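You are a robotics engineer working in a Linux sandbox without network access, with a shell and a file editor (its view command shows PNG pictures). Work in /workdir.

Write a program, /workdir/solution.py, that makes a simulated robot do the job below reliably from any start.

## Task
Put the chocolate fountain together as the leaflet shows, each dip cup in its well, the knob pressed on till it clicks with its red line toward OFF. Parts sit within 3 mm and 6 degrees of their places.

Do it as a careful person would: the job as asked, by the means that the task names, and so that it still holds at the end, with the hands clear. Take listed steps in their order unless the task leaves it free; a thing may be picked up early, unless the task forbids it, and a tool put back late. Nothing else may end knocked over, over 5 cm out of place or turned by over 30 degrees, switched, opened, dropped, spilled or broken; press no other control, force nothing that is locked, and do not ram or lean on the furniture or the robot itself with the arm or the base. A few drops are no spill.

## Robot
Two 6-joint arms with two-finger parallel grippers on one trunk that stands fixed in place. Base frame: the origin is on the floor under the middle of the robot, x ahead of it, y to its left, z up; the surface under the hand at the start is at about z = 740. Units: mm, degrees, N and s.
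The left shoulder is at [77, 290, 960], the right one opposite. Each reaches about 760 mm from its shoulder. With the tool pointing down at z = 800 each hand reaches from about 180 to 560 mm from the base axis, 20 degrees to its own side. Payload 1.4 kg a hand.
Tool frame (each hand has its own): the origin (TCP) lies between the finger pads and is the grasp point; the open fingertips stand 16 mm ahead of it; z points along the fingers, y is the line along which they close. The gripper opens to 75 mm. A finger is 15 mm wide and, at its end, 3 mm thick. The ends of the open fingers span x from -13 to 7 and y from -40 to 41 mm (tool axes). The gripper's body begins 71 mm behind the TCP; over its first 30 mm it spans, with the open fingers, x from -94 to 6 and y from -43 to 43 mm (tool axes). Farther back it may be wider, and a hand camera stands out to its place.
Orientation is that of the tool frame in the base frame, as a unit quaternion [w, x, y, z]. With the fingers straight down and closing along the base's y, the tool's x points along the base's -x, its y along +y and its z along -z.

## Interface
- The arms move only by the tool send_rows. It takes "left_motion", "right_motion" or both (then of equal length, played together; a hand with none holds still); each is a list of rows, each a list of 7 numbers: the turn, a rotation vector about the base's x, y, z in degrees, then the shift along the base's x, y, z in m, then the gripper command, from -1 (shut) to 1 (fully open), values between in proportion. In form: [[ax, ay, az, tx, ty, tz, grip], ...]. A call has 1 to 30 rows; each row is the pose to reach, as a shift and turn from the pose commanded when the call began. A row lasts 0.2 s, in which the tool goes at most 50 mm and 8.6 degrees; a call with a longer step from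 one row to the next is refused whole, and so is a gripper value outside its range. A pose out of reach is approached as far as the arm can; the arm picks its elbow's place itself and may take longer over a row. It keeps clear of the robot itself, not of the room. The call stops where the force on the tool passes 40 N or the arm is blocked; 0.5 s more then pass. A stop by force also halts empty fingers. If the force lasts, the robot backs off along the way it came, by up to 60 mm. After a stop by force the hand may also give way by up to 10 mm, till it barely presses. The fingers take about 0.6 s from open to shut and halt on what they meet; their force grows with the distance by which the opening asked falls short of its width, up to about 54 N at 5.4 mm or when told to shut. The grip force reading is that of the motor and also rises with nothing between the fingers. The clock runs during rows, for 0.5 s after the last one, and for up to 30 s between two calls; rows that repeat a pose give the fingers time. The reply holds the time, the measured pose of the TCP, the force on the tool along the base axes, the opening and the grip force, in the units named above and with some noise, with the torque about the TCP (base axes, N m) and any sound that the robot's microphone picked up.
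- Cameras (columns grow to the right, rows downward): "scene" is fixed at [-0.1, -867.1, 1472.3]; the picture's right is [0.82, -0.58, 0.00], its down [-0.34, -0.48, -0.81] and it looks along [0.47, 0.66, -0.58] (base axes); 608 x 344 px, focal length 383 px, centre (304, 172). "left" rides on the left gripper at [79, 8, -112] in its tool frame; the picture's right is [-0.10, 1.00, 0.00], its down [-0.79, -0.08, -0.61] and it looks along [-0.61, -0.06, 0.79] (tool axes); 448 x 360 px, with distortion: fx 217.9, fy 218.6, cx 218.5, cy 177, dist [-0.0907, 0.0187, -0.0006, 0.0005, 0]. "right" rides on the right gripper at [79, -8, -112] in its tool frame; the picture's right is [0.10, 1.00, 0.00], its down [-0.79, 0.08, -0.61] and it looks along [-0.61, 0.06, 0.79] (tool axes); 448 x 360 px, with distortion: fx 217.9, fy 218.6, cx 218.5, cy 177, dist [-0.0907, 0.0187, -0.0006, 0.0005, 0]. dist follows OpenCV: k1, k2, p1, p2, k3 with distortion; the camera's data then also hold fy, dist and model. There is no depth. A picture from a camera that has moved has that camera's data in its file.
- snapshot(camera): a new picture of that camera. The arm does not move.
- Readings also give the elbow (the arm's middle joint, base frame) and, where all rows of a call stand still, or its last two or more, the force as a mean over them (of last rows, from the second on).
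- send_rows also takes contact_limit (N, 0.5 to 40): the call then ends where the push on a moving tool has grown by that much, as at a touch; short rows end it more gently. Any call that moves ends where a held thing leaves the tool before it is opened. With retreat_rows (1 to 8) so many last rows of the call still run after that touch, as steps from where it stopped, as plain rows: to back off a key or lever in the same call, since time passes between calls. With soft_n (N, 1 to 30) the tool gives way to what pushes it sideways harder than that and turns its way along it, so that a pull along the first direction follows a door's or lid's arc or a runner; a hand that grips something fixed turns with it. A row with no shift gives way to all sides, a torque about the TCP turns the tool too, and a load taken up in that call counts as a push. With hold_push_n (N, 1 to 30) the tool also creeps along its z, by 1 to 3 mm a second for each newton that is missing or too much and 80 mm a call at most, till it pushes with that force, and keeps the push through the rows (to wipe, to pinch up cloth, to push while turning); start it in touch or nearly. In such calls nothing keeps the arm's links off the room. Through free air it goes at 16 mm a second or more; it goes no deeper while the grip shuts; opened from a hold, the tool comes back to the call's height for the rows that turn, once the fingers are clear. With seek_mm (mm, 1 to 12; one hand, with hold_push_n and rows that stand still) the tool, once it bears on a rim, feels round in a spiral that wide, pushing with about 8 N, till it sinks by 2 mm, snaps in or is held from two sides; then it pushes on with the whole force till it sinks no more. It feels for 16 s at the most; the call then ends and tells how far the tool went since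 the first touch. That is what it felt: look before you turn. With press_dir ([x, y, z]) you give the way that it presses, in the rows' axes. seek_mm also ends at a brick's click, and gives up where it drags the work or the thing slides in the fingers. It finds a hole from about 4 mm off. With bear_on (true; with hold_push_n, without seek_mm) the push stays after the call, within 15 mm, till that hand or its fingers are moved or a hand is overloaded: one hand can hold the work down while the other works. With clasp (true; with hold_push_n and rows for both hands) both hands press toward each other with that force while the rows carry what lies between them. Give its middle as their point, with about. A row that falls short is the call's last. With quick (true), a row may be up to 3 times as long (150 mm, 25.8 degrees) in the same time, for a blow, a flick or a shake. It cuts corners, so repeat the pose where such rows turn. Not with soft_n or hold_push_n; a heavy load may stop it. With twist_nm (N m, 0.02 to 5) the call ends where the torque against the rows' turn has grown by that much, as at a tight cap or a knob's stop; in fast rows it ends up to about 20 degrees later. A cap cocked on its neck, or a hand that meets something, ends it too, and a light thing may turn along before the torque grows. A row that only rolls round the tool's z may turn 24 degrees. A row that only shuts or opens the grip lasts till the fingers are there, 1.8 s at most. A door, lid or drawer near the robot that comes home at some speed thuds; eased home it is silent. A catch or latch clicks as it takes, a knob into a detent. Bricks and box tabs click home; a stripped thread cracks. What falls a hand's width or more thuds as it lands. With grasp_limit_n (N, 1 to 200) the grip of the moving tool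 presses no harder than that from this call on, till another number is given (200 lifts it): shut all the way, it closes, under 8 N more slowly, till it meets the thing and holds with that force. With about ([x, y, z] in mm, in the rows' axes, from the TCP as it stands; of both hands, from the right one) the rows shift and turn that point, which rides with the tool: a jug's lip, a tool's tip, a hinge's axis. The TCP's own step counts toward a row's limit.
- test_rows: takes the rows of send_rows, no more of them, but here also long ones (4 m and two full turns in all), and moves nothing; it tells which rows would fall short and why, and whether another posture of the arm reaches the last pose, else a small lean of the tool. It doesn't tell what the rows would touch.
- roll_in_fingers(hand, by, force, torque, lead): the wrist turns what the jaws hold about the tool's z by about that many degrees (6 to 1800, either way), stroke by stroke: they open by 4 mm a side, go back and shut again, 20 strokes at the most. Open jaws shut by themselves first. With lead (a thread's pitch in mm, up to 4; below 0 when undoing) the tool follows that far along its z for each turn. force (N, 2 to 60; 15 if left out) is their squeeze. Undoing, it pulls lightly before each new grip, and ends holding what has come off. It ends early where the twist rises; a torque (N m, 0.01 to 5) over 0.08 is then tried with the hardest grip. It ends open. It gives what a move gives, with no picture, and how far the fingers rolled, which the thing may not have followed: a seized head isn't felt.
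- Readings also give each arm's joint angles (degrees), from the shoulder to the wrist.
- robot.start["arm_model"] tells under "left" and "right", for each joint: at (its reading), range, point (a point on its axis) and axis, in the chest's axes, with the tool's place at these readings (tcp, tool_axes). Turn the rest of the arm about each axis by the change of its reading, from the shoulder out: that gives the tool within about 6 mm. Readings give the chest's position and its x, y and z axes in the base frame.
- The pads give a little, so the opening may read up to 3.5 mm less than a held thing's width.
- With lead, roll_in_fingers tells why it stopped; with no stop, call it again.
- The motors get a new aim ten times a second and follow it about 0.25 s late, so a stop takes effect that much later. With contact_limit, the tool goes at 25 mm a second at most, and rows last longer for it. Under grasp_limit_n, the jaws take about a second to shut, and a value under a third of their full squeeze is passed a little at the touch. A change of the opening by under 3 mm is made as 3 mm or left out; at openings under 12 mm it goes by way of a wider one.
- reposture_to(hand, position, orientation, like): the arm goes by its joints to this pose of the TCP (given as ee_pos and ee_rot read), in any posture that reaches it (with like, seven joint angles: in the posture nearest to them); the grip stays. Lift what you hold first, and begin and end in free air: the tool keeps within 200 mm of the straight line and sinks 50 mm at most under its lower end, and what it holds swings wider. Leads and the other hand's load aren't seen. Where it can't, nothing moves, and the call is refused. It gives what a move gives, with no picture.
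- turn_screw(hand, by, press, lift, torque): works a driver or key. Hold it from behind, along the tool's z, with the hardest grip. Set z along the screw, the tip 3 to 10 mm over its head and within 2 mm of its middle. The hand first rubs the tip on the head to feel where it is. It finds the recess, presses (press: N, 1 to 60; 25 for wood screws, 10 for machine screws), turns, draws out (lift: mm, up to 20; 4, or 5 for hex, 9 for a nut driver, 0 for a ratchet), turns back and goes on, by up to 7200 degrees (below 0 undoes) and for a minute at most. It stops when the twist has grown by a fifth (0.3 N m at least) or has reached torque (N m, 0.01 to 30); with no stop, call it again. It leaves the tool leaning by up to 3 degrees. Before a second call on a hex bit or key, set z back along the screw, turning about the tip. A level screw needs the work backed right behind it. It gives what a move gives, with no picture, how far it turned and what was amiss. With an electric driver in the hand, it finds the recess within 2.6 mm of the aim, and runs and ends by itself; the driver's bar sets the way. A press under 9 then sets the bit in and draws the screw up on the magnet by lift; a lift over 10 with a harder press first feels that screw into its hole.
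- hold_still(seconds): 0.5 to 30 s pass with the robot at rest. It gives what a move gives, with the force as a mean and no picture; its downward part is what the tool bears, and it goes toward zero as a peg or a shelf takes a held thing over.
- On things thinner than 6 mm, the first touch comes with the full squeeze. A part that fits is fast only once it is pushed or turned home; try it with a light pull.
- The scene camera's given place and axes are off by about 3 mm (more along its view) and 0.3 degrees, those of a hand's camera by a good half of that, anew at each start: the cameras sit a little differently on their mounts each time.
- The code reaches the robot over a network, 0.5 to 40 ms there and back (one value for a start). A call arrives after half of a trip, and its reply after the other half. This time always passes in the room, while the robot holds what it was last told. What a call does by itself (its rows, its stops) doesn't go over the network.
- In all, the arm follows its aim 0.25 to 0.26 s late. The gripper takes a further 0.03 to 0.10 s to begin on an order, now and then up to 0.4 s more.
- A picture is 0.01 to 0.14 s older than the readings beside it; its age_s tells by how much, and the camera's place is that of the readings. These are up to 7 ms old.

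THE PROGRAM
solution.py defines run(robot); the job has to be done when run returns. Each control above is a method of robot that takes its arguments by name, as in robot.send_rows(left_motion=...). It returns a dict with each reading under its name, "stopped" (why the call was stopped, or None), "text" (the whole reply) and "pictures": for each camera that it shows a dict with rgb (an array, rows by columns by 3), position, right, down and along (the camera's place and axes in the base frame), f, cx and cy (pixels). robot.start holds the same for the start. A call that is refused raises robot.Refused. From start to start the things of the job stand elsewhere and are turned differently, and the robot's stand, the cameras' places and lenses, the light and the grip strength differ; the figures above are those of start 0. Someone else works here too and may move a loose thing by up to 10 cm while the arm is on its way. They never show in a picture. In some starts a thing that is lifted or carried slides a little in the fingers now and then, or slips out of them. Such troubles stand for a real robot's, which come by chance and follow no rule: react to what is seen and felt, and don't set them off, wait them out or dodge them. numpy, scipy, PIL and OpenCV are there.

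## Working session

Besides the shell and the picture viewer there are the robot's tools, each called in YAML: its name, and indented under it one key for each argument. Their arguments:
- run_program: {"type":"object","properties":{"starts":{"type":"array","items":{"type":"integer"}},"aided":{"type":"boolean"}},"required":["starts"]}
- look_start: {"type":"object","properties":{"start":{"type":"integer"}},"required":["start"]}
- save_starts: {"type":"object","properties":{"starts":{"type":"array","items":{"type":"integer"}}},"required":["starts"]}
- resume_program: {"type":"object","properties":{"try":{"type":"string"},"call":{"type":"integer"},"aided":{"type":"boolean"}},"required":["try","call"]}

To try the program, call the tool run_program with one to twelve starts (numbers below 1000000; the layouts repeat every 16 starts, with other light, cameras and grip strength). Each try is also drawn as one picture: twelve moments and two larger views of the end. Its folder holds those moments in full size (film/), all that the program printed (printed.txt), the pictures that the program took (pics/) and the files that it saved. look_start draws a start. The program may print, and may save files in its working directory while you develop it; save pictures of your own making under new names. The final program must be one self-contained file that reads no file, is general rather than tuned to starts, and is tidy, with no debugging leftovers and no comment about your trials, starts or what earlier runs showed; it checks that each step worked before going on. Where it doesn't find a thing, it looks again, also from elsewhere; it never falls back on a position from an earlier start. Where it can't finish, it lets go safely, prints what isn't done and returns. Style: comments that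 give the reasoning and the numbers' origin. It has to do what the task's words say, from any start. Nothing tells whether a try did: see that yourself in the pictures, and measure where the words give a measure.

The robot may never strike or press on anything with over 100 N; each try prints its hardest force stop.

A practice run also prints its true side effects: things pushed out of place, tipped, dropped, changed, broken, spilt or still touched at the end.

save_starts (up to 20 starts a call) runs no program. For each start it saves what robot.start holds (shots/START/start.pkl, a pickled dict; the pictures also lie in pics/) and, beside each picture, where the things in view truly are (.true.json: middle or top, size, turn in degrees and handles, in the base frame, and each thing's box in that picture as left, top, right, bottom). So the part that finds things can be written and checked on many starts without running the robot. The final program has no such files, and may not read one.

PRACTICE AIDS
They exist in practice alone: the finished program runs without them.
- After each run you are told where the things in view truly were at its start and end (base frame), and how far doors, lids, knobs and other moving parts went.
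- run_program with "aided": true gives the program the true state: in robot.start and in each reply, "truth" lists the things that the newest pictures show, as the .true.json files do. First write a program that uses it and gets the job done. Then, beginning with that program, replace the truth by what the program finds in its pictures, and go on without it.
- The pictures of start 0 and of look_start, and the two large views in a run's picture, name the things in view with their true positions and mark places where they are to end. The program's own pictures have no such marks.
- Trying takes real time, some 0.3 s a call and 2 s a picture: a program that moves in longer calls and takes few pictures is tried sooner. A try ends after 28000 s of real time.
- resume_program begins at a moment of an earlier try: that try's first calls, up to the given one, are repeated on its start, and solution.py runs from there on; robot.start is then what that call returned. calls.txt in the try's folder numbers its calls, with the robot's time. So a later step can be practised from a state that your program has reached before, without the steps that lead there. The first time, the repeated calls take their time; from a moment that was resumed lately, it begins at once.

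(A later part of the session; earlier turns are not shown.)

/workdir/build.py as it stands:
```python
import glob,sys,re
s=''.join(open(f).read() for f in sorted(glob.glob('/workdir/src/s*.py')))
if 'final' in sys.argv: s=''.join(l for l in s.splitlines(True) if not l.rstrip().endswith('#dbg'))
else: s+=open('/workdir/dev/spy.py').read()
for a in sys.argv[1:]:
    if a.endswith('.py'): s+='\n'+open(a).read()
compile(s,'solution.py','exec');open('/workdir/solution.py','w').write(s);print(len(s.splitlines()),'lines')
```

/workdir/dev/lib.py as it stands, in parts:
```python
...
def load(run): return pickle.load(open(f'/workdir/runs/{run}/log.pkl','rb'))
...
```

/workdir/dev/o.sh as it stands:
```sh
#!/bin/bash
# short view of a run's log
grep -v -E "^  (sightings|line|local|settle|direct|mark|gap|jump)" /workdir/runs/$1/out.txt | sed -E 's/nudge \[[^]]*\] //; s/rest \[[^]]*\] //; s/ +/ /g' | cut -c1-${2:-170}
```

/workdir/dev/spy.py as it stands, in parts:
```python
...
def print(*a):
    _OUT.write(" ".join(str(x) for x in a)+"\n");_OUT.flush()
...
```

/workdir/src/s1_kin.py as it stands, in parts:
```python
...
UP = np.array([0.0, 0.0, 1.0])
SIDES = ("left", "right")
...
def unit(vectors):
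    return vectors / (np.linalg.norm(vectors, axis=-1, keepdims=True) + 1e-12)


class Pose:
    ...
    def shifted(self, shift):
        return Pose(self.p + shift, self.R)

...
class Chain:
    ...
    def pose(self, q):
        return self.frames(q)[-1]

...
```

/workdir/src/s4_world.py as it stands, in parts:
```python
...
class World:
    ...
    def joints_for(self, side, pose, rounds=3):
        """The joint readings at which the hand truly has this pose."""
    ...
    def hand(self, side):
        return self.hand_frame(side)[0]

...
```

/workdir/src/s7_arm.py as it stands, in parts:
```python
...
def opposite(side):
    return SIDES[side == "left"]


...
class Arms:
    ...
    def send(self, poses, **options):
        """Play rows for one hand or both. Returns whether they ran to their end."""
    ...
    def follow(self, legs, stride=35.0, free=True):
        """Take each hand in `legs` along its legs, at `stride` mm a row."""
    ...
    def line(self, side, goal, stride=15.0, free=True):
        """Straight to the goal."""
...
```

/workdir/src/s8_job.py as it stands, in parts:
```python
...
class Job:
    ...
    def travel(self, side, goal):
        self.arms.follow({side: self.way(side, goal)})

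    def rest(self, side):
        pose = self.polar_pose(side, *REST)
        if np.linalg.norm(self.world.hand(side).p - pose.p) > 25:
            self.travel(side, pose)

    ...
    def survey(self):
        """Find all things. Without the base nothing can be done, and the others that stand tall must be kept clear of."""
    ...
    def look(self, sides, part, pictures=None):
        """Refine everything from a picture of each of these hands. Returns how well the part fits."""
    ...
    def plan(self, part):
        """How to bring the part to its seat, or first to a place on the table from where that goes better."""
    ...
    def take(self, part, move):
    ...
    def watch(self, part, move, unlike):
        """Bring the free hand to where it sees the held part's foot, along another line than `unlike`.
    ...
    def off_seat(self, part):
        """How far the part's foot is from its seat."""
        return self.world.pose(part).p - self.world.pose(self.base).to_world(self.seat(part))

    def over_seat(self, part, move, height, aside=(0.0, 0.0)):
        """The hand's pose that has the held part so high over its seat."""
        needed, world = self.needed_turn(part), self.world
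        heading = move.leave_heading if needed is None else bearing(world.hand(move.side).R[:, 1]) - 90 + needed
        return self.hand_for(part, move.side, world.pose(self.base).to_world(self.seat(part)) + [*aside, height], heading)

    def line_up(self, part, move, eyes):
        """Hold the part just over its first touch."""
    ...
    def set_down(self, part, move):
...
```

```bash
cd /workdir; dev/o.sh 029_start42 | sed -n '/^knob/,$p' | grep -v "^  dip" | head -60; dev/o.sh 029_start42 | grep "^  dip" | head -20
```

```text
knob 1.44
yellow 1.31
medium 1.29
teal c 1.08
crown 1.05
basin 0.95
short 0.9
small 0.85
pink c 0.54
long s 0.54
purple 0.49
base 0.76
steel [42. 2.]
holder 0.54
leaflet 0.59
large 1.63
short 1.51
yellow 1.34
knob 1.32
medium 1.27
crown 1.09
teal c 1.05
basin 0.92
short 0.85
small 0.8
pink c 0.57
purple 0.52
long s 0.48
@ 0 call 19
knob 19.0
 plan 38.1 right [21.7 8.8 4.4] None
 #21 r0.85 base 0.82 | knob 0.84/39 seat [-100.1 -134.8 -26.5] lean 0.0 | err [ 0.7 -0.1 -0.3] tilt 0 yaw 2 
 #24 r0.83 base 0.84 | knob 0.89/44 seat [-100. -134.8 -26.5] lean 0.0 | err [ 0.8 -0.1 -0.3] tilt 0 yaw 2 
 #28 r0.83 base 0.85 | knob 1.00/23 seat [-101.4 -136.6 -1.3] lean 0.4 | err [ 0.7 -0. -0.1] tilt 0 yaw 2 
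 #30 r0.87 base 0.88 | knob 1.00/22 seat [ 3.1 -0.2 28.5] lean 0.6 | err [1.3 0.2 0.7] tilt 0 yaw -2 
 watch 27 [431.2 154.5 846.4] [ 0.4 -0.9 -0.1] [ 1.3 0.1 -0.6]
 #33 l0.83 r0.86 base 0.87 | knob 0.99/30 seat [ 2. -0.5 27.6] lean 0.8 | err [ 0.3 -0. 0.8] tilt 0 yaw -2 
 #36 l0.85 r0.85 base 0.88 | knob 1.00/31 seat [ 0.4 -0.2 15.7] lean 0.1 | err [0.6 0.2 0.9] tilt 1 yaw 0 
 dip [0. 0.] [-0.2 -0.2 10.8] [ 1.6 -1.5 9.9] [-8.8, -7.2, 2.6]
 dip [-0.4 0.1] [-1.8 -1.7 12.8] [-0.7 -1.2 11.2] [5.4, 4.0, 4.8]
 dip [ 0.1 -0.3] [-1.5 -0.8 11.9] [ 1.5 -1.2 10.3] [-7.7, -7.8, 2.7]
 dip [0.6 0.4] [-0.1 0.3 12.9] [ 3.5 1. 11. ] [-4.5, -3.6, 5.2]
 dip [-1.1 -0.2] [-1.5 -1.3 12.8] [-0. 0.5 10.5] [0.1, -1.7, 3.4]
 dip [ 1.1 -0.2] [ 1.6 -0.5 15. ] [ 3. 0.2 10.8] [-3.1, -1.7, 3.4]
 dip [-0.4 0.5] [-1.6 -1. 12.4] [ 2.2 2.4 11. ] [5.6, 5.0, 2.2]
 dip [-0.6 -0.6] [-0.2 -1. 13.4] [ 1.4 -0.2 10.5] [0.3, 0.5, 3.5]
 #55 l0.84 r0.84 base 0.88 | knob 0.94/31 seat [-0.1 0.1 15.6] lean 0.2 | err [ 1.1 -0.5 0.8] tilt 1 yaw 0 
 dip [1.5 0.4] [ 3.8 2.2 17.6] [ 3.1 2.6 10.8] [1.4, 1.1, 3.2]
 dip [-1.6 0.1] [-2.5 -0.5 12.2] [-0.9 1.4 10.3] [-7.5, -7.4, 2.7]
 dip [ 0.8 -0.6] [ 0.9 -0.5 14.7] [ 2.2 0.6 10.5] [1.3, 1.0, 4.0]
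 dip [0.5 0.8] [-0.9 -0.6 12.8] [ 2. 1.9 10.6] [-1.5, -0.4, 3.1]
 dip [-1.6 -0.6] [-1.2 -0.2 12.7] [-0.2 0.4 10.6] [0.0, -1.2, 3.4]
 dip [ 2. -0.] [ 2.7 0.5 15.8] [ 3.5 1.3 10.8] [2.2, 1.4, 3.4]
 dip [-1.3 0.6] [-1.5 0.9 13.5] [ 0.1 1.9 10.5] [-0.6, -0.7, 3.4]
 dip [-0.2 -1. ] [-0.3 -0.9 14.4] [ 1.7 0.1 10.8] [6.8, 5.9, 2.3]
 #74 l0.83 r0.83 base 0.87 | knob 0.92/32 seat [-1.2 -0.1 14.8] lean 0.4 | err [1. 0.2 1. ] tilt 1 yaw 0 
 dip [1.6 0.8] [ 3.2 2.3 16.8] [ 4. 3. 10.3] [-8.9, -7.1, 2.3]
 dip [-2.3 -0.2] [-2.6 -1.8 12.3] [-1. 2. 10.5] [1.1, 1.2, 3.6]
 dip [ 1.7 -0.6] [-0.1 0.7 14.3] [ 3.4 1.1 10.6] [-0.4, -0.7, 3.6]
 dip [-0.2 1.1] [-0.4 0.4 12.1] [ 1.2 2.7 10.6] [4.8, 4.4, 0.9]
```

```bash
cd /workdir; grep -l seek_mm dev/*.py; grep -h seek_mm dev/*.py | cut -c1-260; grep -l -i "seek" runs/*/out.txt runs/*/printed.txt runs/*/calls.txt 2>/dev/null | head -20; ls runs | tr '\n' ' '
```

```text
dev/e10.py
            t=arms.reply['clock'];arms.send({side:[arms.aim[side]]*3},hold_push_n=(6,4)[k%2],seek_mm=3,press_dir=[0,0,-1]);print('  SEEK',arms.reply['clock']-t,arms.reply[side+'_force'])
runs/021_start4/out.txt
runs/021_start5/out.txt
runs/021_start7/out.txt
002_start2 003_start0 004_start0 004_start4 005_start0 006_start0 007_start0 008_start16 008_start17 008_start18 008_start19 008_start20 008_start21 008_start22 008_start23 008_start24 008_start25 008_start26 008_start27 009_start28 009_start29 009_start30 009_start31 010_start16 011_start0 012_start0 013_start0 014_start0 014_start1 015_start0 015_start1 016_start0 017_start0 018_start3 019_start3 020_start3 020_start4 021_start4 021_start5 021_start7 022_start2 022_start4 022_start5 022_start6 022_start7 022_start8 023_start2 023_start6 024_start3 025_start32 025_start33 025_start36 025_start37 026_start33 027_start33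 028_start33 029_start34 029_start35 029_start37 029_start38 029_start39 029_start40 029_start41 029_start42 
```

```bash
cd /workdir; for r in runs/02[2-9]*; do f=$r/out.txt; [ -f $f ] || continue; n=$(awk '/^knob/{k=1} /^@ 1 /{k=0} k&&/^  dip/{c++} END{print c+0}' $f); p=$(grep -m1 "^  plan" $f | cut -c1-60); echo "$(basename $r) $n $p $(grep -c snap $f)"; done
```

```text
022_start2 0   plan 85.9 left [ 45.3 313.7 361.2] None 0
022_start4 6   plan 37.3 left [ 21.8 319.5 356.4] None 0
022_start5 1   plan 37.2 right [ 21.5  42.6 358.9] None 1
022_start6 26   plan 59.9 right [ 41.5  29.5 367.6] None 0
022_start7 1   plan 36.9 left [ 22.  314.2 352.6] None 1
022_start8 1   plan 37.0 left [ 22.3 327.  359. ] None 1
023_start2 5   plan 189.7 left [ 45.6 315.  605. ] [335. -75. 740.] 1
023_start6 2   plan 69.2 left [ 41.8 261.   -4.1] None 1
024_start3 0   plan 11.1 right [80.8  1.9 39.6] None 0
025_start32 1   plan 37.6 right [22.1 42.6 -2.9] None 1
025_start33 2   plan 45.1 left [ 9.7 28.8  1.2] None 1
025_start36 1   plan 44.9 right [ 22.1 140.6 342.3] None 1
025_start37 1   plan 37.9 right [21.7 64.9 -0.5] None 1
028_start33 0  0
029_start34 7   plan 188.7 left [ 45.2 314.9 654.9] [335.  30. 740.] 1
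029_start35 18   plan 44.3 right [27.7 13.  -2.1] None 1
029_start37 3   plan 38.0 right [21.7 68.6 -0.3] None 1
029_start38 192   plan 84.0 left [ 41.9 257.6  -4.3] None 0
029_start39 5   plan 39.0 right [21.1 43.8 -1.5] None 1
029_start40 18   plan 37.8 left [ 21.7 352.  358.8] None 1
029_start41 1   plan 39.3 left [ 27.5 302.  353.7] None 1
029_start42 160   plan 38.1 right [21.7  8.8  4.4] None 0
```

```bash
cd /workdir; cat dev/e10.py; for s in 4 5 7; do grep -A2 -B1 -i "seek" runs/021_start$s/out.txt | cut -c1-330 | head -14; echo; done
```

```text
def _run(robot):
    job=Job(robot);job.survey();w,arms=job.world,job.arms;knob=w['knob'];rng=np.random.default_rng(0)
    move=job.plan(knob);side=move.side;arms.opening[side]=42;pl=Planner(w,(),opposite(side));target=w.pose(knob).p+17*UP;n=0
    job.travel(side,hover_pose(grasp_pose(knob.kind,w.pose(knob).p,move.take_heading,move.tilt)));job.look_at_loose(side,knob)
    for k in range(400):
        ax=tool_axes(move.take_heading+rng.uniform(-50,50),rng.uniform(0,35));spot=np.array([rng.uniform(10,75),rng.uniform(-20,20),rng.uniform(5,90)])
        P=Pose(target-ax@spot,ax)
        if P.p[2]<800 or pl.pose_cost(side,[P],hand_balls(42))>12:continue
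        job.travel(side,P);job.look([side],knob);n+=1
        if n==20:break
    move=job.plan(knob);job.rest(opposite(move.side));job.take(knob,move);side=move.side
    if move.stop_over is not None:return
    job.travel(side,job.over_seat(knob,move,26));job.look([side],knob)
    job.watch(knob,move,w.hand(side).R[:,2]-w.hand(side).R[:,0]);job.look(SIDES,knob)
    for k in range(6):
        aside=1.5*about_z(60*k)[:2,0]
        if not job.lower(knob,move,SIDES,aside):
            t=arms.reply['clock'];arms.send({side:[arms.aim[side]]*3},hold_push_n=(6,4)[k%2],seek_mm=3,press_dir=[0,0,-1]);print('  SEEK',arms.reply['clock']-t,arms.reply[side+'_force'])
            job.look(SIDES,knob)
        for i in range(2):
            P=read_pose(arms.reply,side) if i else None
            if i:arms.aim[side]=arms.aim[side].twisted(goal.twist_to(P));print('  resync',goal.twist_to(P))
            else:
                G=w.hand(side).shifted((24-job.off_seat(knob)[2])*UP);goal=arms.chains[side].pose(w.joints_for(side,G));arms.line(side,G,8.,free=False)
STOP stopped in row 3 (right hand): it sank and bears again, or is held from two sides; the commanded pose is now the measured one []
  SEEK 14.599999999999994 [0.9, 1.6, -2.3]
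  REFIT 0.68 [ 0.6 -0.1 -0.9  0.4  1.7 -0.2]
  #94 lr n12 base 0.82 rest [0.6 0.4 0. ] | knob 0.72 nudge [ 0.3 -0.2  0.2 -0.9 -1.3] seat [-0.2 -0.3  0.2] lean 2.5 | err [-0.7 -0.9  0.4] tilt 2 yaw 2 [('medium tier', 0.09), ('small tier', 0.06)]

STOP stopped in row 3 (right hand): it sank and bears again, or is held from two sides; the commanded pose is now the measured one []
  SEEK 6.700000000000003 [0.2, -0.2, -1.5]
  #82 lr n14 base 0.82 rest [-0.  -0.4  0.2] | knob 0.69 nudge [-0.1 -0.1  0.2 -1.8  1.1] seat [0.2 0.2 0.1] lean 2.8 | err [ 0.7 -0.7  0.3] tilt 2 yaw -3 [('teal cup', 0.1), ('pink cup', 0.32), ('yellow cup', 0.24)]
  line [156.9  -0.1  -0. ] 0.37 0.56

  [82] {'the right tool went since the first touch': [0.0, -0.6, 0.1]}
  SEEK 17.700000000000003 [2.3, -4.8, 10.3]
  REFIT 0.61 [ 1.9 -0.1 -2.7  0.1  9.1 -0.1]
  #84 lr n11 base 0.52 rest [ 0.2 -0.2 -0.1] | knob 0.60 nudge [-0.5 -0.8  1.2  0.3 -0.5] seat [0.1 5.5 9.1] lean 5.2 | err [-9.2  0.7 -2.7] tilt 8 yaw -4 [('medium tier', 0.23), ('small tier', 0.3), ('long sleeve', 0.04), ('large tier', 0.4)]
--
  [95] {'the right tool went since the first touch': [0.1, 0.1, 0.1]}
  SEEK 17.5 [-4.0, -2.1, 8.2]
  #97 lr n12 base 0.82 rest [-1.3 -0.5 -0.4] | knob 0.70 nudge [ 0.2  0.1 -0.1 -0.3 -0. ] seat [ 2.5  4.3 11.5] lean 2.7 | err [-0.9 -0.1  0.7] tilt 7 yaw 7 [('medium tier', 0.22), ('small tier', 0.3)]
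  line [37.9 -1.6  3. ] 0.44 0.52
--
  [111] {'the right tool went since the first touch': [0.1, 0.1, 0.7]}
  SEEK 17.69999999999999 [-1.6, 0.8, 12.1]
  #113 lr n12 base 0.81 rest [-1.6  0.4 -0.4] | knob 0.80 nudge [ 0.3  0.2 -0.  -0.6  0.3] seat [ 1.4  5.8 12.4] lean 10.4 | err [-0.5 -0.4  0.5] tilt 14 yaw 8 [('medium tier', 0.29), ('small tier', 0.18)]
  line [50.2  3.1 -1.8] 0.49 0.39
```

```bash
cd /workdir; for r in 029_start35 029_start40 029_start39 029_start34 029_start37 029_start41 025_start32 025_start33; do echo == $r; dev/o.sh $r | sed -n '/^knob [0-9][0-9]/,/^@ 1 /p' | grep -E "dip|press|down|snap|l0.*r0" | cut -c1-130 | tail -9; done
```

```text
== 029_start35
 #72 l0.77 r0.84 base 0.84 | knob 0.80/34 seat [ 0.5 -0.2 16.4] lean 0.2 | err [0.6 0.3 0.6] tilt 2 yaw 2 [('short sleeve', 0.31)]
 dip [1.7 0.6] [ 3. 2.3 18.4] [ 4.3 1.5 10. ] [-9.2, -10.0, 2.2]
 dip [-2.3 0.2] [-2.8 -1.7 12.9] [-0.9 1.3 6.9] [0.4, -1.5, 1.0]
 #79 l0.76 r0.86 base 0.84 | knob 0.85/34 seat [0.3 0.6 2.2] lean 0.2 | err [0.5 0.1 0.4] tilt 2 yaw 2 [('short sleeve', 0.33)]
 down [0.3 0.6 2.2] [7.5, 9.5, 1.1]
 press 8 [-0.5 -0.4 -0. ] [3.4, 4.4, 5.9]
 press 14 [-2.4 -1.1 -2.2] [-3.5, -4.8, 12.5]
 [82] {'heard': 'snap'}
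 press 20 [-2.8 -3.2 -4.2] [-2.2, -3.3, 16.7]
== 029_start40
 #72 l0.83 r0.72 base 0.80 | knob 0.72/31 seat [ 0.7 0.3 15.5] lean 0.0 | err [-0.3 0.5 0.7] tilt 2 yaw 0 
 dip [1.7 0.6] [ 2.5 -1.1 16.7] [ 3.8 -1.6 10.3] [0.0, -0.7, 4.8]
 dip [-2.3 0.1] [-2.1 -0.1 13.7] [-1.1 -0.7 5.3] [-0.6, -0.2, 0.3]
 #79 l0.85 r0.75 base 0.84 | knob 0.75/34 seat [ 0.3 -0.1 2.5] lean 0.3 | err [-0.7 0.1 0.7] tilt 3 yaw 0 
 down [ 0.3 -0.1 2.5] [-2.1, 1.8, 2.0]
 press 8 [-0.7 0.5 1.4] [-4.1, 1.9, 6.2]
 press 14 [-1.5 0.6 0.5] [-1.1, 0.6, 13.1]
 [82] {'heard': 'snap'}
 press 20 [-2.9 0.9 -0.5] [-1.1, 0.9, 17.4]
== 029_start39
 dip [-0.4 0.2] [-2.1 -0.6 13.8] [ 0.4 0.7 10.1] [2.7, 5.0, 4.3]
 dip [ 0.1 -0.3] [-0.8 -1.4 13.1] [ 1.1 1.3 10.3] [-0.5, -0.6, 4.5]
 dip [0.6 0.3] [ 1.8 0.8 15. ] [ 1.3 1.9 10.5] [3.0, 2.2, 4.3]
 dip [-1.1 -0.1] [-1.9 0.5 11.7] [-0.4 0.4 7.6] [0.0, 0.1, 1.1]
 #48 l0.90 r0.76 base 0.86 | knob 1.00/30 seat [0.8 0.2 1.8] lean 0.1 | err [0.3 0.2 1. ] tilt 1 yaw 0 
 down [0.8 0.2 1.8] [-4.1, -4.0, 1.8]
 press 8 [-0.9 -0.1 0.1] [-0.2, -0.3, 7.0]
 [50] {'heard': 'snap'}
 press 14 [-2.4 -0.4 -2.1] [1.0, 2.0, 12.1]
== 029_start34
 dip [-1.1 -0.3] [-0.9 0.5 12.5] [-0.2 1. 9.5] [0.0, -0.7, 2.2]
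 dip [ 1.1 -0.1] [ 0.9 0.1 16.6] [ 1.9 2.5 11.5] [4.8, 5.9, 4.2]
 dip [-0.5 0.5] [-1.6 -0.2 12.8] [-0.4 0.2 6.3] [-1.2, 0.1, 0.3]
 #69 l0.75 r0.89 base 0.85 | knob 1.00/36 seat [0.4 0.4 1.8] lean 0.1 | err [0.4 0.4 1. ] tilt 0 yaw -1 
 down [0.4 0.4 1.8] [1.0, 0.7, 1.5]
 press 8 [-0.3 -0.5 0.6] [2.6, 2.2, 8.0]
 press 14 [-1.7 -1.4 -1.1] [-2.6, -2.9, 12.2]
 [72] {'heard': 'snap'}
 press 20 [-3.3 -3. -3.5] [-5.1, -4.1, 18.1]
== 029_start37
 #35 l0.84 r0.88 base 0.87 | knob 0.91/38 seat [-0.1 0.6 15.9] lean 0.0 | err [ 1.9 -0.4 0.1] tilt 1 yaw -1 
 dip [0. 0.] [-0. 0. 13.5] [0.3 0.4 9.2] [-1.8, -0.9, 5.6]
 dip [-0.4 0.2] [-1.9 -1.1 12.2] [0. 0.4 9.6] [0.1, 0.1, 4.3]
 dip [ 0.1 -0.3] [-1.2 -1.3 12.2] [1.7 0.1 5.9] [0.7, 0.7, 0.7]
 #44 l0.82 r0.85 base 0.85 | knob 0.91/38 seat [1.9 0.4 1.1] lean 0.4 | err [ 1.9 -0.6 0.3] tilt 1 yaw -1 
 down [1.9 0.4 1.1] [1.2, -0.8, 2.6]
 press 8 [ 1. -0. -0.3] [-0.6, 0.0, 6.6]
 [46] {'heard': 'snap'}
 press 14 [-0.6 0.1 -2.3] [0.3, 0.0, 11.9]
== 029_start41
 #32 l0.79 r0.72 base 0.84 | knob 0.77/31 seat [-4.7 0.1 27.1] lean 0.5 | err [0.4 0.3 1.3] tilt 0 yaw -1 
 #35 l0.80 r0.77 base 0.86 | knob 0.93/30 seat [-0.8 0.3 13.8] lean 0.5 | err [0.3 0.5 1. ] tilt 0 yaw -1 
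 dip [ 0. -0.] [-0.6 0.2 12.3] [-1.8 -1.2 2.3] [-7.1, 9.1, 2.1]
 #40 l0.79 r0.77 base 0.84 | knob 0.97/30 seat [ 0. -0.2 2.1] lean 0.3 | err [ 0.1 -0.1 1.3] tilt 1 yaw 0 
 down [ 0. -0.2 2.1] [-3.6, 3.2, 1.4]
 press 8 [-0.5 1. 0. ] [2.6, -3.3, 7.6]
 press 14 [-2.5 1.8 -1.9] [0.6, -1.1, 13.7]
 [43] {'heard': 'snap'}
 press 20 [-3.4 3. -4.9] [1.6, -1.3, 18.8]
== 025_start32
 #35 l0.83 r0.89 base 0.88 | knob 1.00/33 seat [-0.7 -1.1 12.3] lean 0.4 | err [ 0.4 -0.6 0.5] tilt 1 yaw 4 
 #38 l0.84 r0.88 base 0.87 | knob 0.99/33 seat [-0.6 -0.8 12.7] lean 0.5 | err [ 0.5 -0.3 0.9] tilt 1 yaw 4 
 #41 l0.83 r0.85 base 0.86 | knob 1.00/34 seat [ 0.1 -0.5 13.7] lean 0.1 | err [0.2 0. 0.9] tilt 1 yaw 3 
 dip [0. 0.] [ 0.2 -0.8 14.2] [-0.1 0.1 5.9] [-0.2, -0.7, 1.0]
 #46 l0.83 r0.90 base 0.87 | knob 0.99/33 seat [0.6 0.4 2. ] lean 0.2 | err [ 0.7 -0.2 0.2] tilt 2 yaw 3 
 down [0.6 0.4 2. ] [-2.1, -2.7, 1.4]
 press 8 [-0.3 -0.7 0.5] [-4.3, -3.3, 7.8]
 [48] {'heard': 'snap'}
 press 14 [-1. -1.5 -0.6] [-1.4, -1.0, 11.5]
== 025_start33
 #34 l0.85 r0.86 base 0.86 | knob 0.96/30 seat [-1.6 -0.6 13.6] lean 0.4 | err [ 0.5 -0.3 -0.2] tilt 1 yaw 0 
 dip [ 0. -0.] [ 0.4 0.9 12.3] [-0.9 -0.3 9.6] [0.4, -0.3, 6.7]
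 dip [-0.4 0.2] [ 0.1 -0.1 15.1] [0.8 0.2 4.9] [6.7, -5.2, 0.6]
 #41 l0.87 r0.86 base 0.87 | knob 0.91/30 seat [ 1.1 -0.3 1.7] lean 0.1 | err [ 1.1 -1. 0.9] tilt 1 yaw 1 
 down [ 1. -0.4 1.7] [-1.7, 0.9, 5.0]
 press 8 [0.5 0.2 0.2] [-1.6, 2.7, 7.9]
 press 14 [-0.2 0.6 -1. ] [2.0, -2.4, 12.7]
 [44] {'heard': 'snap'}
 press 20 [-0.7 1. -3.5] [-0.9, 0.6, 17.1]
```

```bash
cd /workdir; dev/o.sh 029_start42 | sed -n '/^knob [0-9][0-9]/,$p' | grep -v "^  dip" | grep -v "^ dip" | sed -n '9,70p' | cut -c1-150; tail -5 runs/029_start42/out.txt | cut -c1-200
```

```text
 #36 l0.85 r0.85 base 0.88 | knob 1.00/31 seat [ 0.4 -0.2 15.7] lean 0.1 | err [0.6 0.2 0.9] tilt 1 yaw 0 
 #55 l0.84 r0.84 base 0.88 | knob 0.94/31 seat [-0.1 0.1 15.6] lean 0.2 | err [ 1.1 -0.5 0.8] tilt 1 yaw 0 
 #74 l0.83 r0.83 base 0.87 | knob 0.92/32 seat [-1.2 -0.1 14.8] lean 0.4 | err [1. 0.2 1. ] tilt 1 yaw 0 
 #93 l0.84 r0.85 base 0.88 | knob 0.91/32 seat [-1.5 -1. 12.2] lean 0.7 | err [ 0.8 -0.7 0.4] tilt 1 yaw 0 
 #96 l0.84 r0.84 base 0.88 | knob 0.93/28 seat [ 1.7 1.4 15.9] lean 0.2 | err [ 0.7 -0.2 0.1] tilt 1 yaw 0 
 #115 l0.84 r0.84 base 0.90 | knob 0.90/30 seat [-0.4 -1.3 13.8] lean 0.5 | err [ 0.9 0.1 -0. ] tilt 1 yaw 0 
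 #134 l0.83 r0.85 base 0.88 | knob 0.83/29 seat [-0.7 -1.4 14.3] lean 0.6 | err [ 0.6 -0. 0.5] tilt 1 yaw 0 
 #153 l0.83 r0.84 base 0.89 | knob 0.77/30 seat [-0.6 -0.3 13.1] lean 0.3 | err [0.6 0. 0.3] tilt 1 yaw 0 
 #172 l0.81 r0.86 base 0.87 | knob 0.83/29 seat [-0.3 -0. 14. ] lean 0.3 | err [0.9 0.3 0.2] tilt 1 yaw -1 
 #191 l0.82 r0.84 base 0.89 | knob 0.77/27 seat [-0.4 -0.2 12.3] lean 0.3 | err [0.8 0.1 0.5] tilt 1 yaw -1 
 #194 l0.83 r0.85 base 0.88 | knob 0.83/29 seat [-0.4 0.2 15.2] lean 0.2 | err [ 0.7 -0.4 0.4] tilt 1 yaw -1 
 JUMP
 #213 l0.83 r0.84 base 0.88 | knob 0.87/27 seat [ 0.4 -0.2 15.4] lean 0.9 | err [0.7 0.2 0.6] tilt 1 yaw -1 
 UNABLE it would not go into its seat
knob 287.0
 replan 38.5 Move(side='right', tilt=np.float64(21.6626059114933), take_heading=np.float64(8.758237481117249), leave_heading=0, stop_over=None)
 #231 r0.85 base 0.88 | knob 0.85/20 seat [ 0.5 -0.2 26.1] lean 0.6 | err [0.8 0.2 0.3] tilt 1 yaw -1 
 watch 25 [428.8 154.5 843.9] [ 0.4 -0.9 -0.1] [ 1.3 0.2 -0.5]
 #234 l0.83 r0.83 base 0.87 | knob 0.95/19 seat [-0. 0. 26.2] lean 1.2 | err [0.4 0.4 0.4] tilt 1 yaw -1 
 #237 l0.84 r0.88 base 0.90 | knob 0.82/25 seat [ 1.6 1.8 17.9] lean 0.5 | err [0.7 0.1 1.1] tilt 1 yaw -2 
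 #240 l0.85 r0.87 base 0.89 | knob 1.00/25 seat [ 0.2 0.8 15.4] lean 0.0 | err [0.4 0.2 0.6] tilt 1 yaw -2 
 #259 l0.84 r0.85 base 0.89 | knob 0.78/27 seat [-0.7 0.5 14.1] lean 0.3 | err [ 0.5 -0.2 1.3] tilt 1 yaw -1 
 JUMP
 #278 l0.83 r0.86 base 0.89 | knob 0.89/19 seat [-1.9 0.2 18.6] lean 0.3 | err [-2.8 -0.3 3.8] tilt 1 yaw -2 
 #281 l0.84 r0.83 base 0.88 | knob 0.89/19 seat [ 0.8 0.8 17.9] lean 0.3 | err [-2.2 -0.6 3.1] tilt 1 yaw -2 
 #284 l0.84 r0.87 base 0.90 | knob 0.95/19 seat [ 0.9 1.4 17.4] lean 0.5 | err [-3.2 -1. 3.6] tilt 0 yaw -2 
 #303 l0.82 r0.86 base 0.89 | knob 0.83/19 seat [-1.3 -2.2 14.5] lean 0.6 | err [-3. -0.7 3.7] tilt 2 yaw -2 
 #306 l0.82 r0.86 base 0.90 | knob 0.69/25 seat [ 0.8 -0.3 15.5] lean 0.2 | err [-4.1 -0.5 3.7] tilt 1 yaw -2 
 #325 l0.82 r0.89 base 0.89 | knob 0.69/24 seat [ 0.3 -0.4 14.8] lean 0.1 | err [-4.6 -0.6 4. ] tilt 2 yaw -2 
 #344 l0.82 r0.89 base 0.90 | knob 0.72/24 seat [ 0.4 0.5 14.6] lean 0.3 | err [-3.5 0.2 3.8] tilt 2 yaw -2 
 #363 l0.83 r0.84 base 0.89 | knob 0.65/24 seat [-2.6 -1. 13.9] lean 0.7 | err [-3.3 -0.6 4.1] tilt 3 yaw -2 
 #366 l0.84 r0.87 base 0.90 | knob 0.73/19 seat [-3. -0.7 14.2] lean 0.6 | err [-3.7 -0.2 4.4] tilt 3 yaw -2 
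 #369 l0.84 r0.90 base 0.90 | knob 0.73/24 seat [-1.2 0.7 16.3] lean 0.2 | err [-4.1 -0.7 4.5] tilt 3 yaw -2 
 #388 l0.81 r0.88 base 0.90 | knob 0.61/24 seat [-0.5 -0.8 15. ] lean 0.2 | err [-4.3 -1.1 4.2] tilt 3 yaw -2 
 #407 l0.84 r0.85 base 0.90 | knob 0.72/19 seat [ 1.1 0.6 15.1] lean 0.0 | err [-4.8 -0.6 4.3] tilt 4 yaw -3 
 #426 l0.83 r0.88 base 0.90 | knob 0.62/24 seat [-0.3 -0.1 15.2] lean 0.2 | err [-4.2 -0.5 4.4] tilt 4 yaw -3 
 UNABLE it would not go into its seat
knob 534.4
 replan 3170.1 Move(side='right', tilt=np.float64(21.6626059114933), take_heading=np.float64(8.758237481117249), leave_heading=10, stop_over=array([36
 UNABLE it can't be put anywhere as it is held
knob 534.4
 replan 3170.1 Move(side='right', tilt=np.float64(21.6626059114933), take_heading=np.float64(8.758237481117249), leave_heading=10, stop_over=array([36
 UNABLE it can't be put anywhere as it is held
knob 534.4
 replan 3170.1 Move(side='right', tilt=np.float64(21.6626059114933), take_heading=np.float64(8.758237481117249), leave_heading=10, stop_over=array([36
 UNABLE it can't be put anywhere as it is held
knob 534.4
 replan 3170.1 Move(side='right', tilt=np.float64(21.6626059114933), take_heading=np.float64(8.758237481117249), leave_heading=10, stop_over=array([36
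 UNABLE it can't be put anywhere as it is held
knob 534.4
 replan 3170.1 Move(side='right', tilt=np.float64(21.6626059114933), take_heading=np.float64(8.758237481117249), leave_heading=10, stop_over=array([36
 UNABLE it can't be put anywhere as it is held
knob 534.4
 replan 3170.1 Move(side='right', tilt=np.float64(21.6626059114933), take_heading=np.float64(8.758237481117249), leave_heading=10, stop_over=array([36
 UNABLE it can't be put anywhere as it is held
knob 534.4
 replan 3170.1 Move(side='right', tilt=np.float64(21.6626059114933), take_heading=np.float64(8.758237481117249), leave_heading=10, stop_over=array([36
 UNABLE it can't be put anywhere as it is held
knob 534.4
 replan 3170.1 Move(side='right', tilt=np.float64(21.6626059114933), take_heading=np.float64(8.758237481117249), leave_heading=10, stop_over=array([36
 UNABLE it can't be put anywhere as it is held
knob 534.4
  replan 3170.1 Move(side='right', tilt=np.float64(21.6626059114933), take_heading=np.float64(8.758237481117249), leave_heading=10, stop_over=array([365.,  60., 740.]))
  UNABLE it can't be put anywhere as it is held
Stopped at the knob: it can't be put anywhere as it is held. Not in place: knob, teal cup, pink cup, purple cup, yellow cup, basin, long sleeve, large tier, short sleeve, medium tier, short sleeve, sm
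  replan 3170.1 Move(side='right', tilt=np.float64(21.6626059114933), take_heading=np.float64(8.758237481117249), leave_heading=10, stop_over=array([365.,  60., 740.]))
The right hand could not be taken clear: it can't be put anywhere as it is held.
```

```bash
cd /workdir/dev; cat > z3.py <<'E'
import re,sys,numpy as np,cv2
tiles=[]
for run in sys.argv[1:]:
    im=np.full((420,420,3),255,np.uint8);P=lambda p:(int(210+p[0]*30),int(210-p[1]*30))
    for k in range(-6,7):cv2.line(im,P((k,-7)),P((k,7)),(220,)*3 if k else (120,)*3);cv2.line(im,P((-7,k)),P((7,k)),(220,)*3 if k else (120,)*3)
    n=0;errs=[]
    for l in open(f'/workdir/runs/{run}/out.txt'):
        if l.startswith('@ 1 ') or n>=80:break
        if l.startswith('  dip'):
            v=[np.array(x.replace(',',' ').split(),float) for x in re.findall(r'\[([^]]*)\]',l)];n+=1
            c=(0,160,0) if v[2][2]<8 else (0,0,255)
            cv2.line(im,P(v[1]),P(v[2]),c,1,cv2.LINE_AA);cv2.circle(im,P(v[2]),3,c,-1)
    cv2.putText(im,run,(5,15),0,.5,(0,0,0));tiles.append(im)
while len(tiles)%3:tiles.append(tiles[0]*0)
cv2.imwrite('../v/a.png',np.vstack([np.hstack(tiles[i:i+3]) for i in range(0,len(tiles),3)]))
E
python3 z3.py 029_start42 029_start35 029_start40 029_start38 029_start34 022_start6; python3 - <<'E'
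import pickle
L=pickle.load(open('/workdir/runs/029_start42/calls.pkl','rb'))
print([t for t in L[36][2]['truth'] if t['name'] in('control knob','fountain base')])
print([t['name'] for t in L[36][2]['truth']])
E
```

```text
[{'name': 'fountain base', 'centre': [500.0, 19.0, 777.0], 'size': [320.0, 170.0, 74.0], 'yaw': -86.0, 'tilt': 0, 'foot_top_z': [740.0, 814.0]}, {'name': 'control knob', 'centre': [434.0, 14.0, 790.0], 'size': [23.0, 23.0, 18.0], 'yaw': -86.0, 'tilt': 1, 'foot_top_z': [781.0, 799.0]}]
['fountain base', 'fountain basin', 'long tower sleeve', 'large fountain tier', 'short tower sleeve', 'medium fountain tier', 'short tower sleeve', 'small fountain tier', 'fountain auger', 'fountain crown', 'pink dip cup', 'teal dip cup', 'yellow dip cup', 'purple dip cup', 'control knob', 'fountain leaflet']
```

View /workdir/v/a.png

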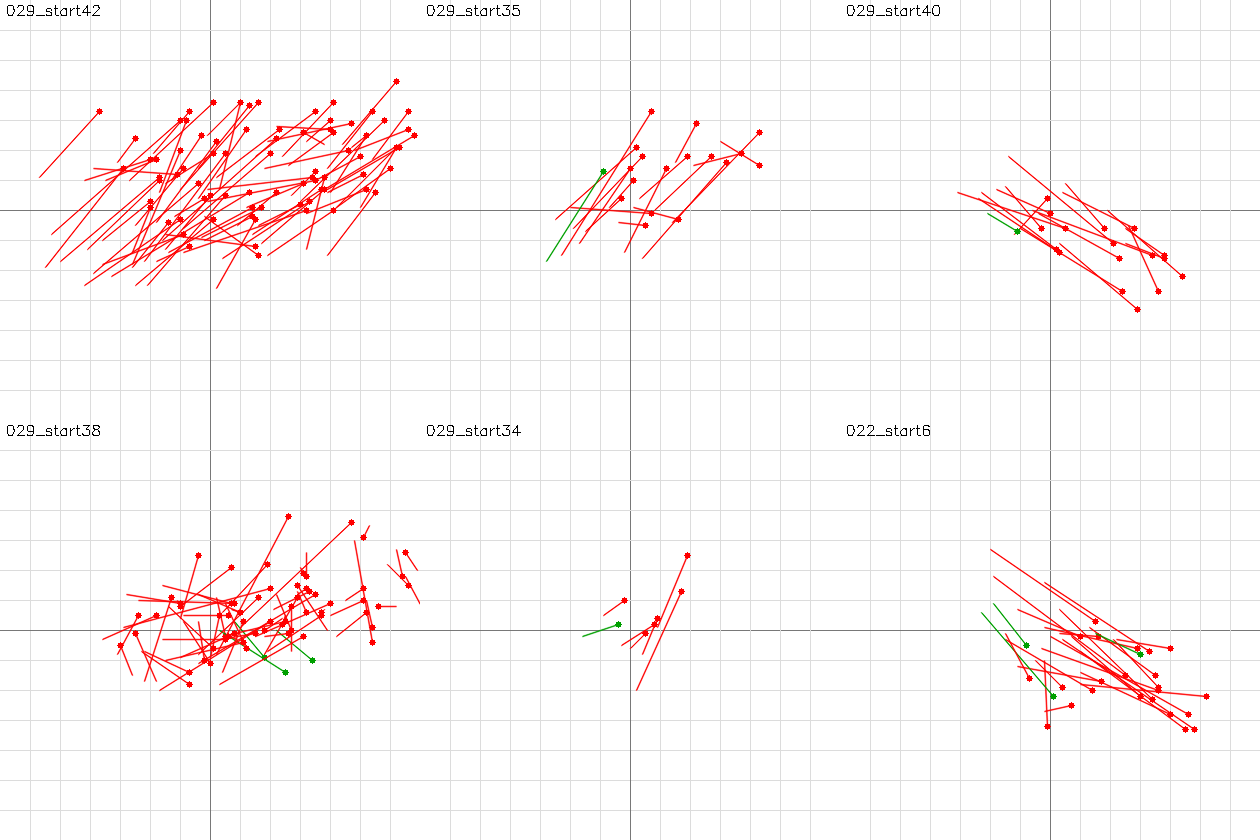

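```bash
cd /workdir; cat dev/ed.py; cat > dev/e14.py <<'E'
def slide(arms,side,start,goal,stride):
    w=arms.world;w.q[side]=w.joints_for(side,start);arms.follow({side:[[w.joints_for(side,goal)]]},stride,False)
def raster(job,knob,move,press=8,pitch=.5,half=3.5,begin=-4.,stride=2.):
    w,arms,side=job.world,job.arms,move.side;depth=11
    r=unit((w.pose(knob).p-arms.chains[side].foot)[:2]);t=np.array([-r[1],r[0]]);rt=lambda:np.r_[job.off_seat(knob)[:2]@r,job.off_seat(knob)[:2]@t,job.off_seat(knob)[2]]
    a=begin*r-half*t;P0=job.over_seat(knob,move,0)
    arms.line(side,P0.shifted([*a,depth+4]));last=P0.shifted([*a,depth-press]);arms.line(side,last,5.,free=False);print('   start',rt(),arms.reply[side+'_force'])
    for k in range(int(-2*begin/pitch)):
        if job.off_seat(knob)[2]<depth-3:return k
        a=(begin+pitch*(k+1))*r+half*t*(-1)**k;g=P0.shifted([*a,depth-press]);slide(arms,side,last,g,stride);last=g
        print('   s',k,rt(),arms.reply[side+'_force'])
    return -1
def _run(robot):
    job=Job(robot);job.survey();w,arms=job.world,job.arms;knob=w['knob']
    for _ in range(4):
        try:
            move=job.plan(knob);job.rest(opposite(move.side));job.take(knob,move)
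            if move.stop_over is None:break
            job.set_down(knob,move)
        except Unable as e:print('UNABLE',e)
    side=move.side
    job.travel(side,job.over_seat(knob,move,26));job.look([side],knob)
    job.watch(knob,move,w.hand(side).R[:,2]-w.hand(side).R[:,0]);job.look(SIDES,knob)
    for k in range(7):
        job.line_up(knob,move,SIDES)
        if k<5:res=raster(job,knob,move,press=(8,6)[k%2])
        else:
            t=arms.reply['clock'];arms.line(side,job.over_seat(knob,move,8),5.,free=False);arms.send({side:[arms.aim[side]]*3},hold_push_n=3,seek_mm=4,press_dir=[0,0,-1]);res='seek %.0f'%(arms.reply['clock']-t)
        job.look(SIDES,knob);print('RESULT',k,res,job.off_seat(knob))
        if arms.clicked:break
        arms.line(side,w.hand(side).shifted((24-job.off_seat(knob)[2])*UP),8.,free=False);arms.line(side,job.over_seat(knob,move,24));job.look([side],knob)
E
python3 build.py dev/e14.py
```

```text
import glob
def _p(f): return glob.glob(f'/workdir/src/{f}*.py')[0] if len(f)==2 else f if f[0]=='/' else '/workdir/'+f
def sub(f,a,b,n=1):
    f=_p(f);s=open(f).read();assert a in s,(f,a);open(f,'w').write(s.replace(a,b) if n==0 else s.replace(a,b,n))
def cut(f,a,b,new):
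    f=_p(f);s=open(f).read();i=s.index(a);j=s.index(b,i) if b else len(s);open(f,'w').write(s[:i]+new+s[j:])
2005 lines
```

run_program:
  starts: [42,35,40,38]
  aided: true

```text
start 42: the program ran to its end; ended at 220 s after 151 calls; force stops 0; side effects: fountain knob is still touched; picture: runs/030_start42/film.png
truly, at the start (base frame, mm): fountain base middle [500.0, 19.0, 777.0], turned -86.0 degrees; fountain basin middle [371.0, 361.0, 769.0], turned 24.0 degrees; long tower sleeve middle [530.0, 226.0, 762.0], turned -98.0 degrees; large fountain tier middle [628.0, 413.0, 756.0], turned -172.0 degrees; short tower sleeve middle [604.0, 263.0, 755.0], turned -12.0 degrees; medium fountain tier middle [398.0, -227.0, 756.0], turned -140.0 degrees; short tower sleeve middle [331.0, 7.0, 755.0], turned -63.0 degrees; small fountain tier middle [362.0, -371.0, 756.0], turned 93.0 degrees; fountain auger middle [587.0, -293.0, 864.0], turned -88.0 degrees; fountain crown middle [352.0, 140.0, 753.0], turned -79.0 degrees; pink dip cup middle [732.0, -294.0, 763.0], turned -168.0 degrees; teal dip cup middle [506.0, -387.0, 763.0], turned 99.0 degrees; yellow dip cup middle [643.0, -393.0, 763.0], turned 79.0 degrees; purple dip cup middle [571.0, -195.0, 763.0], turned -88.0 degrees; control knob middle [343.0, -127.0, 749.0], turned -84.0 degrees; auger holder middle [587.0, -293.0, 770.0], turned -88.0 degrees
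truly, at the end (base frame, mm): fountain base middle [500.0, 19.0, 777.0], turned -86.0 degrees; fountain basin middle [371.0, 361.0, 769.0], turned 24.0 degrees; long tower sleeve middle [530.0, 226.0, 762.0], turned -98.0 degrees; large fountain tier middle [628.0, 413.0, 756.0], turned -172.0 degrees; short tower sleeve middle [604.0, 263.0, 755.0], turned -12.0 degrees; medium fountain tier middle [398.0, -227.0, 756.0], turned -140.0 degrees; short tower sleeve middle [331.0, 7.0, 755.0], turned -63.0 degrees; small fountain tier middle [362.0, -371.0, 756.0], turned 93.0 degrees; fountain auger middle [587.0, -293.0, 864.0], turned -88.0 degrees; fountain crown middle [352.0, 140.0, 753.0], turned -79.0 degrees; pink dip cup middle [732.0, -294.0, 763.0], turned -168.0 degrees; teal dip cup middle [506.0, -387.0, 763.0], turned 99.0 degrees; yellow dip cup middle [643.0, -393.0, 763.0], turned 79.0 degrees; purple dip cup middle [571.0, -195.0, 763.0], turned -88.0 degrees; control knob middle [441.0, 5.0, 785.0], turned -84.0 degrees; fountain leaflet middle [775.0, 19.0, 873.0], turned -84.0 degrees

start 35: the program ran to its end; ended at 185 s after 135 calls; force stops 0; side effects: fountain knob is still touched; picture: runs/030_start35/film.png
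truly, at the start (base frame, mm): fountain base middle [498.0, 70.0, 777.0], turned -93.0 degrees; fountain basin middle [384.0, 367.0, 769.0], turned -159.0 degrees; long tower sleeve middle [350.0, 193.0, 762.0], turned 84.0 degrees; large fountain tier middle [579.0, 398.0, 756.0], turned -86.0 degrees; short tower sleeve middle [701.0, 274.0, 755.0], turned 157.0 degrees; medium fountain tier middle [327.0, -197.0, 756.0], turned -34.0 degrees; short tower sleeve middle [324.0, -28.0, 755.0], turned -67.0 degrees; small fountain tier middle [371.0, -447.0, 756.0], turned 114.0 degrees; fountain auger middle [644.0, -286.0, 864.0], turned -102.0 degrees; fountain crown middle [283.0, 99.0, 753.0], turned -56.0 degrees; pink dip cup middle [569.0, -434.0, 763.0], turned -94.0 degrees; teal dip cup middle [358.0, -318.0, 763.0], turned -104.0 degrees; yellow dip cup middle [451.0, -237.0, 763.0], turned 34.0 degrees; purple dip cup middle [537.0, -277.0, 763.0], turned -133.0 degrees; control knob middle [532.0, -133.0, 749.0], turned -77.0 degrees
truly, at the end (base frame, mm): fountain base middle [498.0, 70.0, 777.0], turned -93.0 degrees; fountain basin middle [384.0, 367.0, 769.0], turned -159.0 degrees; long tower sleeve middle [350.0, 193.0, 762.0], turned 84.0 degrees; large fountain tier middle [579.0, 398.0, 756.0], turned -86.0 degrees; short tower sleeve middle [701.0, 274.0, 755.0], turned 157.0 degrees; medium fountain tier middle [327.0, -197.0, 756.0], turned -34.0 degrees; short tower sleeve middle [324.0, -28.0, 755.0], turned -67.0 degrees; small fountain tier middle [371.0, -447.0, 756.0], turned 114.0 degrees; fountain auger middle [644.0, -286.0, 864.0], turned -102.0 degrees; fountain crown middle [283.0, 99.0, 753.0], turned -56.0 degrees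; pink dip cup middle [569.0, -434.0, 763.0], turned -94.0 degrees; teal dip cup middle [358.0, -318.0, 763.0], turned -104.0 degrees; yellow dip cup middle [451.0, -237.0, 763.0], turned 34.0 degrees; purple dip cup middle [537.0, -277.0, 763.0], turned -133.0 degrees; control knob middle [432.0, 74.0, 775.0], turned -92.0 degrees; fountain leaflet middle [740.0, 10.0, 873.0], turned -92.0 degrees

start 40: the program ran to its end; ended at 243 s after 167 calls; force stops 0; side effects: fountain knob is still touched; picture: runs/030_start40/film.png
truly, at the start (base frame, mm): fountain base middle [492.0, 100.0, 777.0], turned -91.0 degrees; fountain basin middle [404.0, 398.0, 769.0], turned -118.0 degrees; long tower sleeve middle [293.0, 108.0, 762.0], turned -96.0 degrees; large fountain tier middle [664.0, 353.0, 756.0], turned 10.0 degrees; short tower sleeve middle [536.0, 551.0, 755.0], turned 1.0 degrees; medium fountain tier middle [316.0, -119.0, 756.0], turned 68.0 degrees; short tower sleeve middle [299.0, 3.0, 755.0], turned -81.0 degrees; small fountain tier middle [340.0, -304.0, 756.0], turned 59.0 degrees; fountain auger middle [519.0, -242.0, 864.0], turned -90.0 degrees; fountain crown middle [338.0, 232.0, 753.0], turned 142.0 degrees; pink dip cup middle [438.0, -458.0, 763.0], turned 20.0 degrees; teal dip cup middle [672.0, -255.0, 763.0], turned -142.0 degrees; yellow dip cup middle [543.0, -372.0, 763.0], turned -130.0 degrees; purple dip cup middle [565.0, -121.0, 763.0], turned 80.0 degrees; control knob middle [359.0, 99.0, 749.0], turned -98.0 degrees; auger holder middle [519.0, -242.0, 770.0], turned -90.0 degrees
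truly, at the end (base frame, mm): fountain base middle [492.0, 100.0, 777.0], turned -91.0 degrees; fountain basin middle [404.0, 398.0, 769.0], turned -118.0 degrees; large fountain tier middle [664.0, 353.0, 756.0], turned 10.0 degrees; short tower sleeve middle [536.0, 551.0, 755.0], turned 1.0 degrees; medium fountain tier middle [316.0, -119.0, 756.0], turned 68.0 degrees; small fountain tier middle [340.0, -304.0, 756.0], turned 59.0 degrees; fountain auger middle [519.0, -242.0, 864.0], turned -90.0 degrees; fountain crown middle [338.0, 232.0, 753.0], turned 142.0 degrees; pink dip cup middle [438.0, -458.0, 763.0], turned 20.0 degrees; teal dip cup middle [672.0, -255.0, 763.0], turned -142.0 degrees; yellow dip cup middle [543.0, -372.0, 763.0], turned -130.0 degrees; purple dip cup middle [565.0, -121.0, 763.0], turned 80.0 degrees; control knob middle [426.0, 102.0, 777.0], turned -92.0 degrees; auger holder middle [519.0, -242.0, 770.0], turned -90.0 degrees; fountain leaflet middle [773.0, 25.0, 873.0], turned -83.0 degrees

start 38: the program ran to its end; ended at 66 s after 36 calls; force stops 0; side effects: fountain knob is still touched; picture: runs/030_start38/film.png
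truly, at the start (base frame, mm): fountain base middle [563.0, -4.0, 777.0], turned 91.0 degrees; fountain basin middle [493.0, 361.0, 769.0], turned 122.0 degrees; long tower sleeve middle [490.0, 210.0, 762.0], turned -94.0 degrees; large fountain tier middle [680.0, 279.0, 756.0], turned -180.0 degrees; short tower sleeve middle [424.0, 181.0, 755.0], turned 13.0 degrees; medium fountain tier middle [420.0, -258.0, 756.0], turned -90.0 degrees; short tower sleeve middle [424.0, -98.0, 755.0], turned 85.0 degrees; small fountain tier middle [461.0, -388.0, 756.0], turned -179.0 degrees; fountain auger middle [651.0, -392.0, 864.0], turned -88.0 degrees; fountain crown middle [349.0, 159.0, 753.0], turned -107.0 degrees; pink dip cup middle [561.0, -387.0, 763.0], turned -82.0 degrees; teal dip cup middle [456.0, -505.0, 763.0], turned -2.0 degrees; yellow dip cup middle [522.0, -267.0, 763.0], turned -126.0 degrees; purple dip cup middle [618.0, -229.0, 763.0], turned 104.0 degrees; control knob middle [389.0, -154.0, 749.0], turned -4.0 degrees; auger holder middle [651.0, -392.0, 770.0], turned -88.0 degrees
truly, at the end (base frame, mm): fountain base middle [552.0, -32.0, 777.0], turned 91.0 degrees; fountain basin middle [493.0, 361.0, 769.0], turned 122.0 degrees; long tower sleeve middle [490.0, 210.0, 762.0], turned -94.0 degrees; large fountain tier middle [680.0, 279.0, 756.0], turned -180.0 degrees; short tower sleeve middle [424.0, 181.0, 755.0], turned 13.0 degrees; medium fountain tier middle [420.0, -258.0, 756.0], turned -90.0 degrees; short tower sleeve middle [424.0, -98.0, 755.0], turned 85.0 degrees; small fountain tier middle [461.0, -388.0, 756.0], turned -179.0 degrees; fountain auger middle [651.0, -392.0, 864.0], turned -88.0 degrees;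 fountain crown middle [349.0, 159.0, 753.0], turned -107.0 degrees; pink dip cup middle [561.0, -387.0, 763.0], turned -82.0 degrees; teal dip cup middle [456.0, -505.0, 763.0], turned -2.0 degrees; yellow dip cup middle [522.0, -267.0, 763.0], turned -126.0 degrees; purple dip cup middle [618.0, -229.0, 763.0], turned 104.0 degrees; control knob middle [625.0, -5.0, 792.0], turned 91.0 degrees; fountain leaflet middle [795.0, -45.0, 873.0], turned -85.0 degrees
ution.py", line 1999, in _run
    job.line_up(knob,move,SIDES)
    ~~~~~~~~~~~^^^^^^^^^^^^^^^^^
  File "solution.py", line 1693, in line_up
    self.arms.line(move.side, self.over_seat(part, move, height))
    ~~~~~~~~~~~~~~^^^^^^^^^^^^^^^^^^^^^^^^^^^^^^^^^^^^^^^^^^^^^^^
  File "solution.py", line 1296, in line
    raise Unable("a place is out of reach")
<run_path>.Unable: a place is out of reach
```

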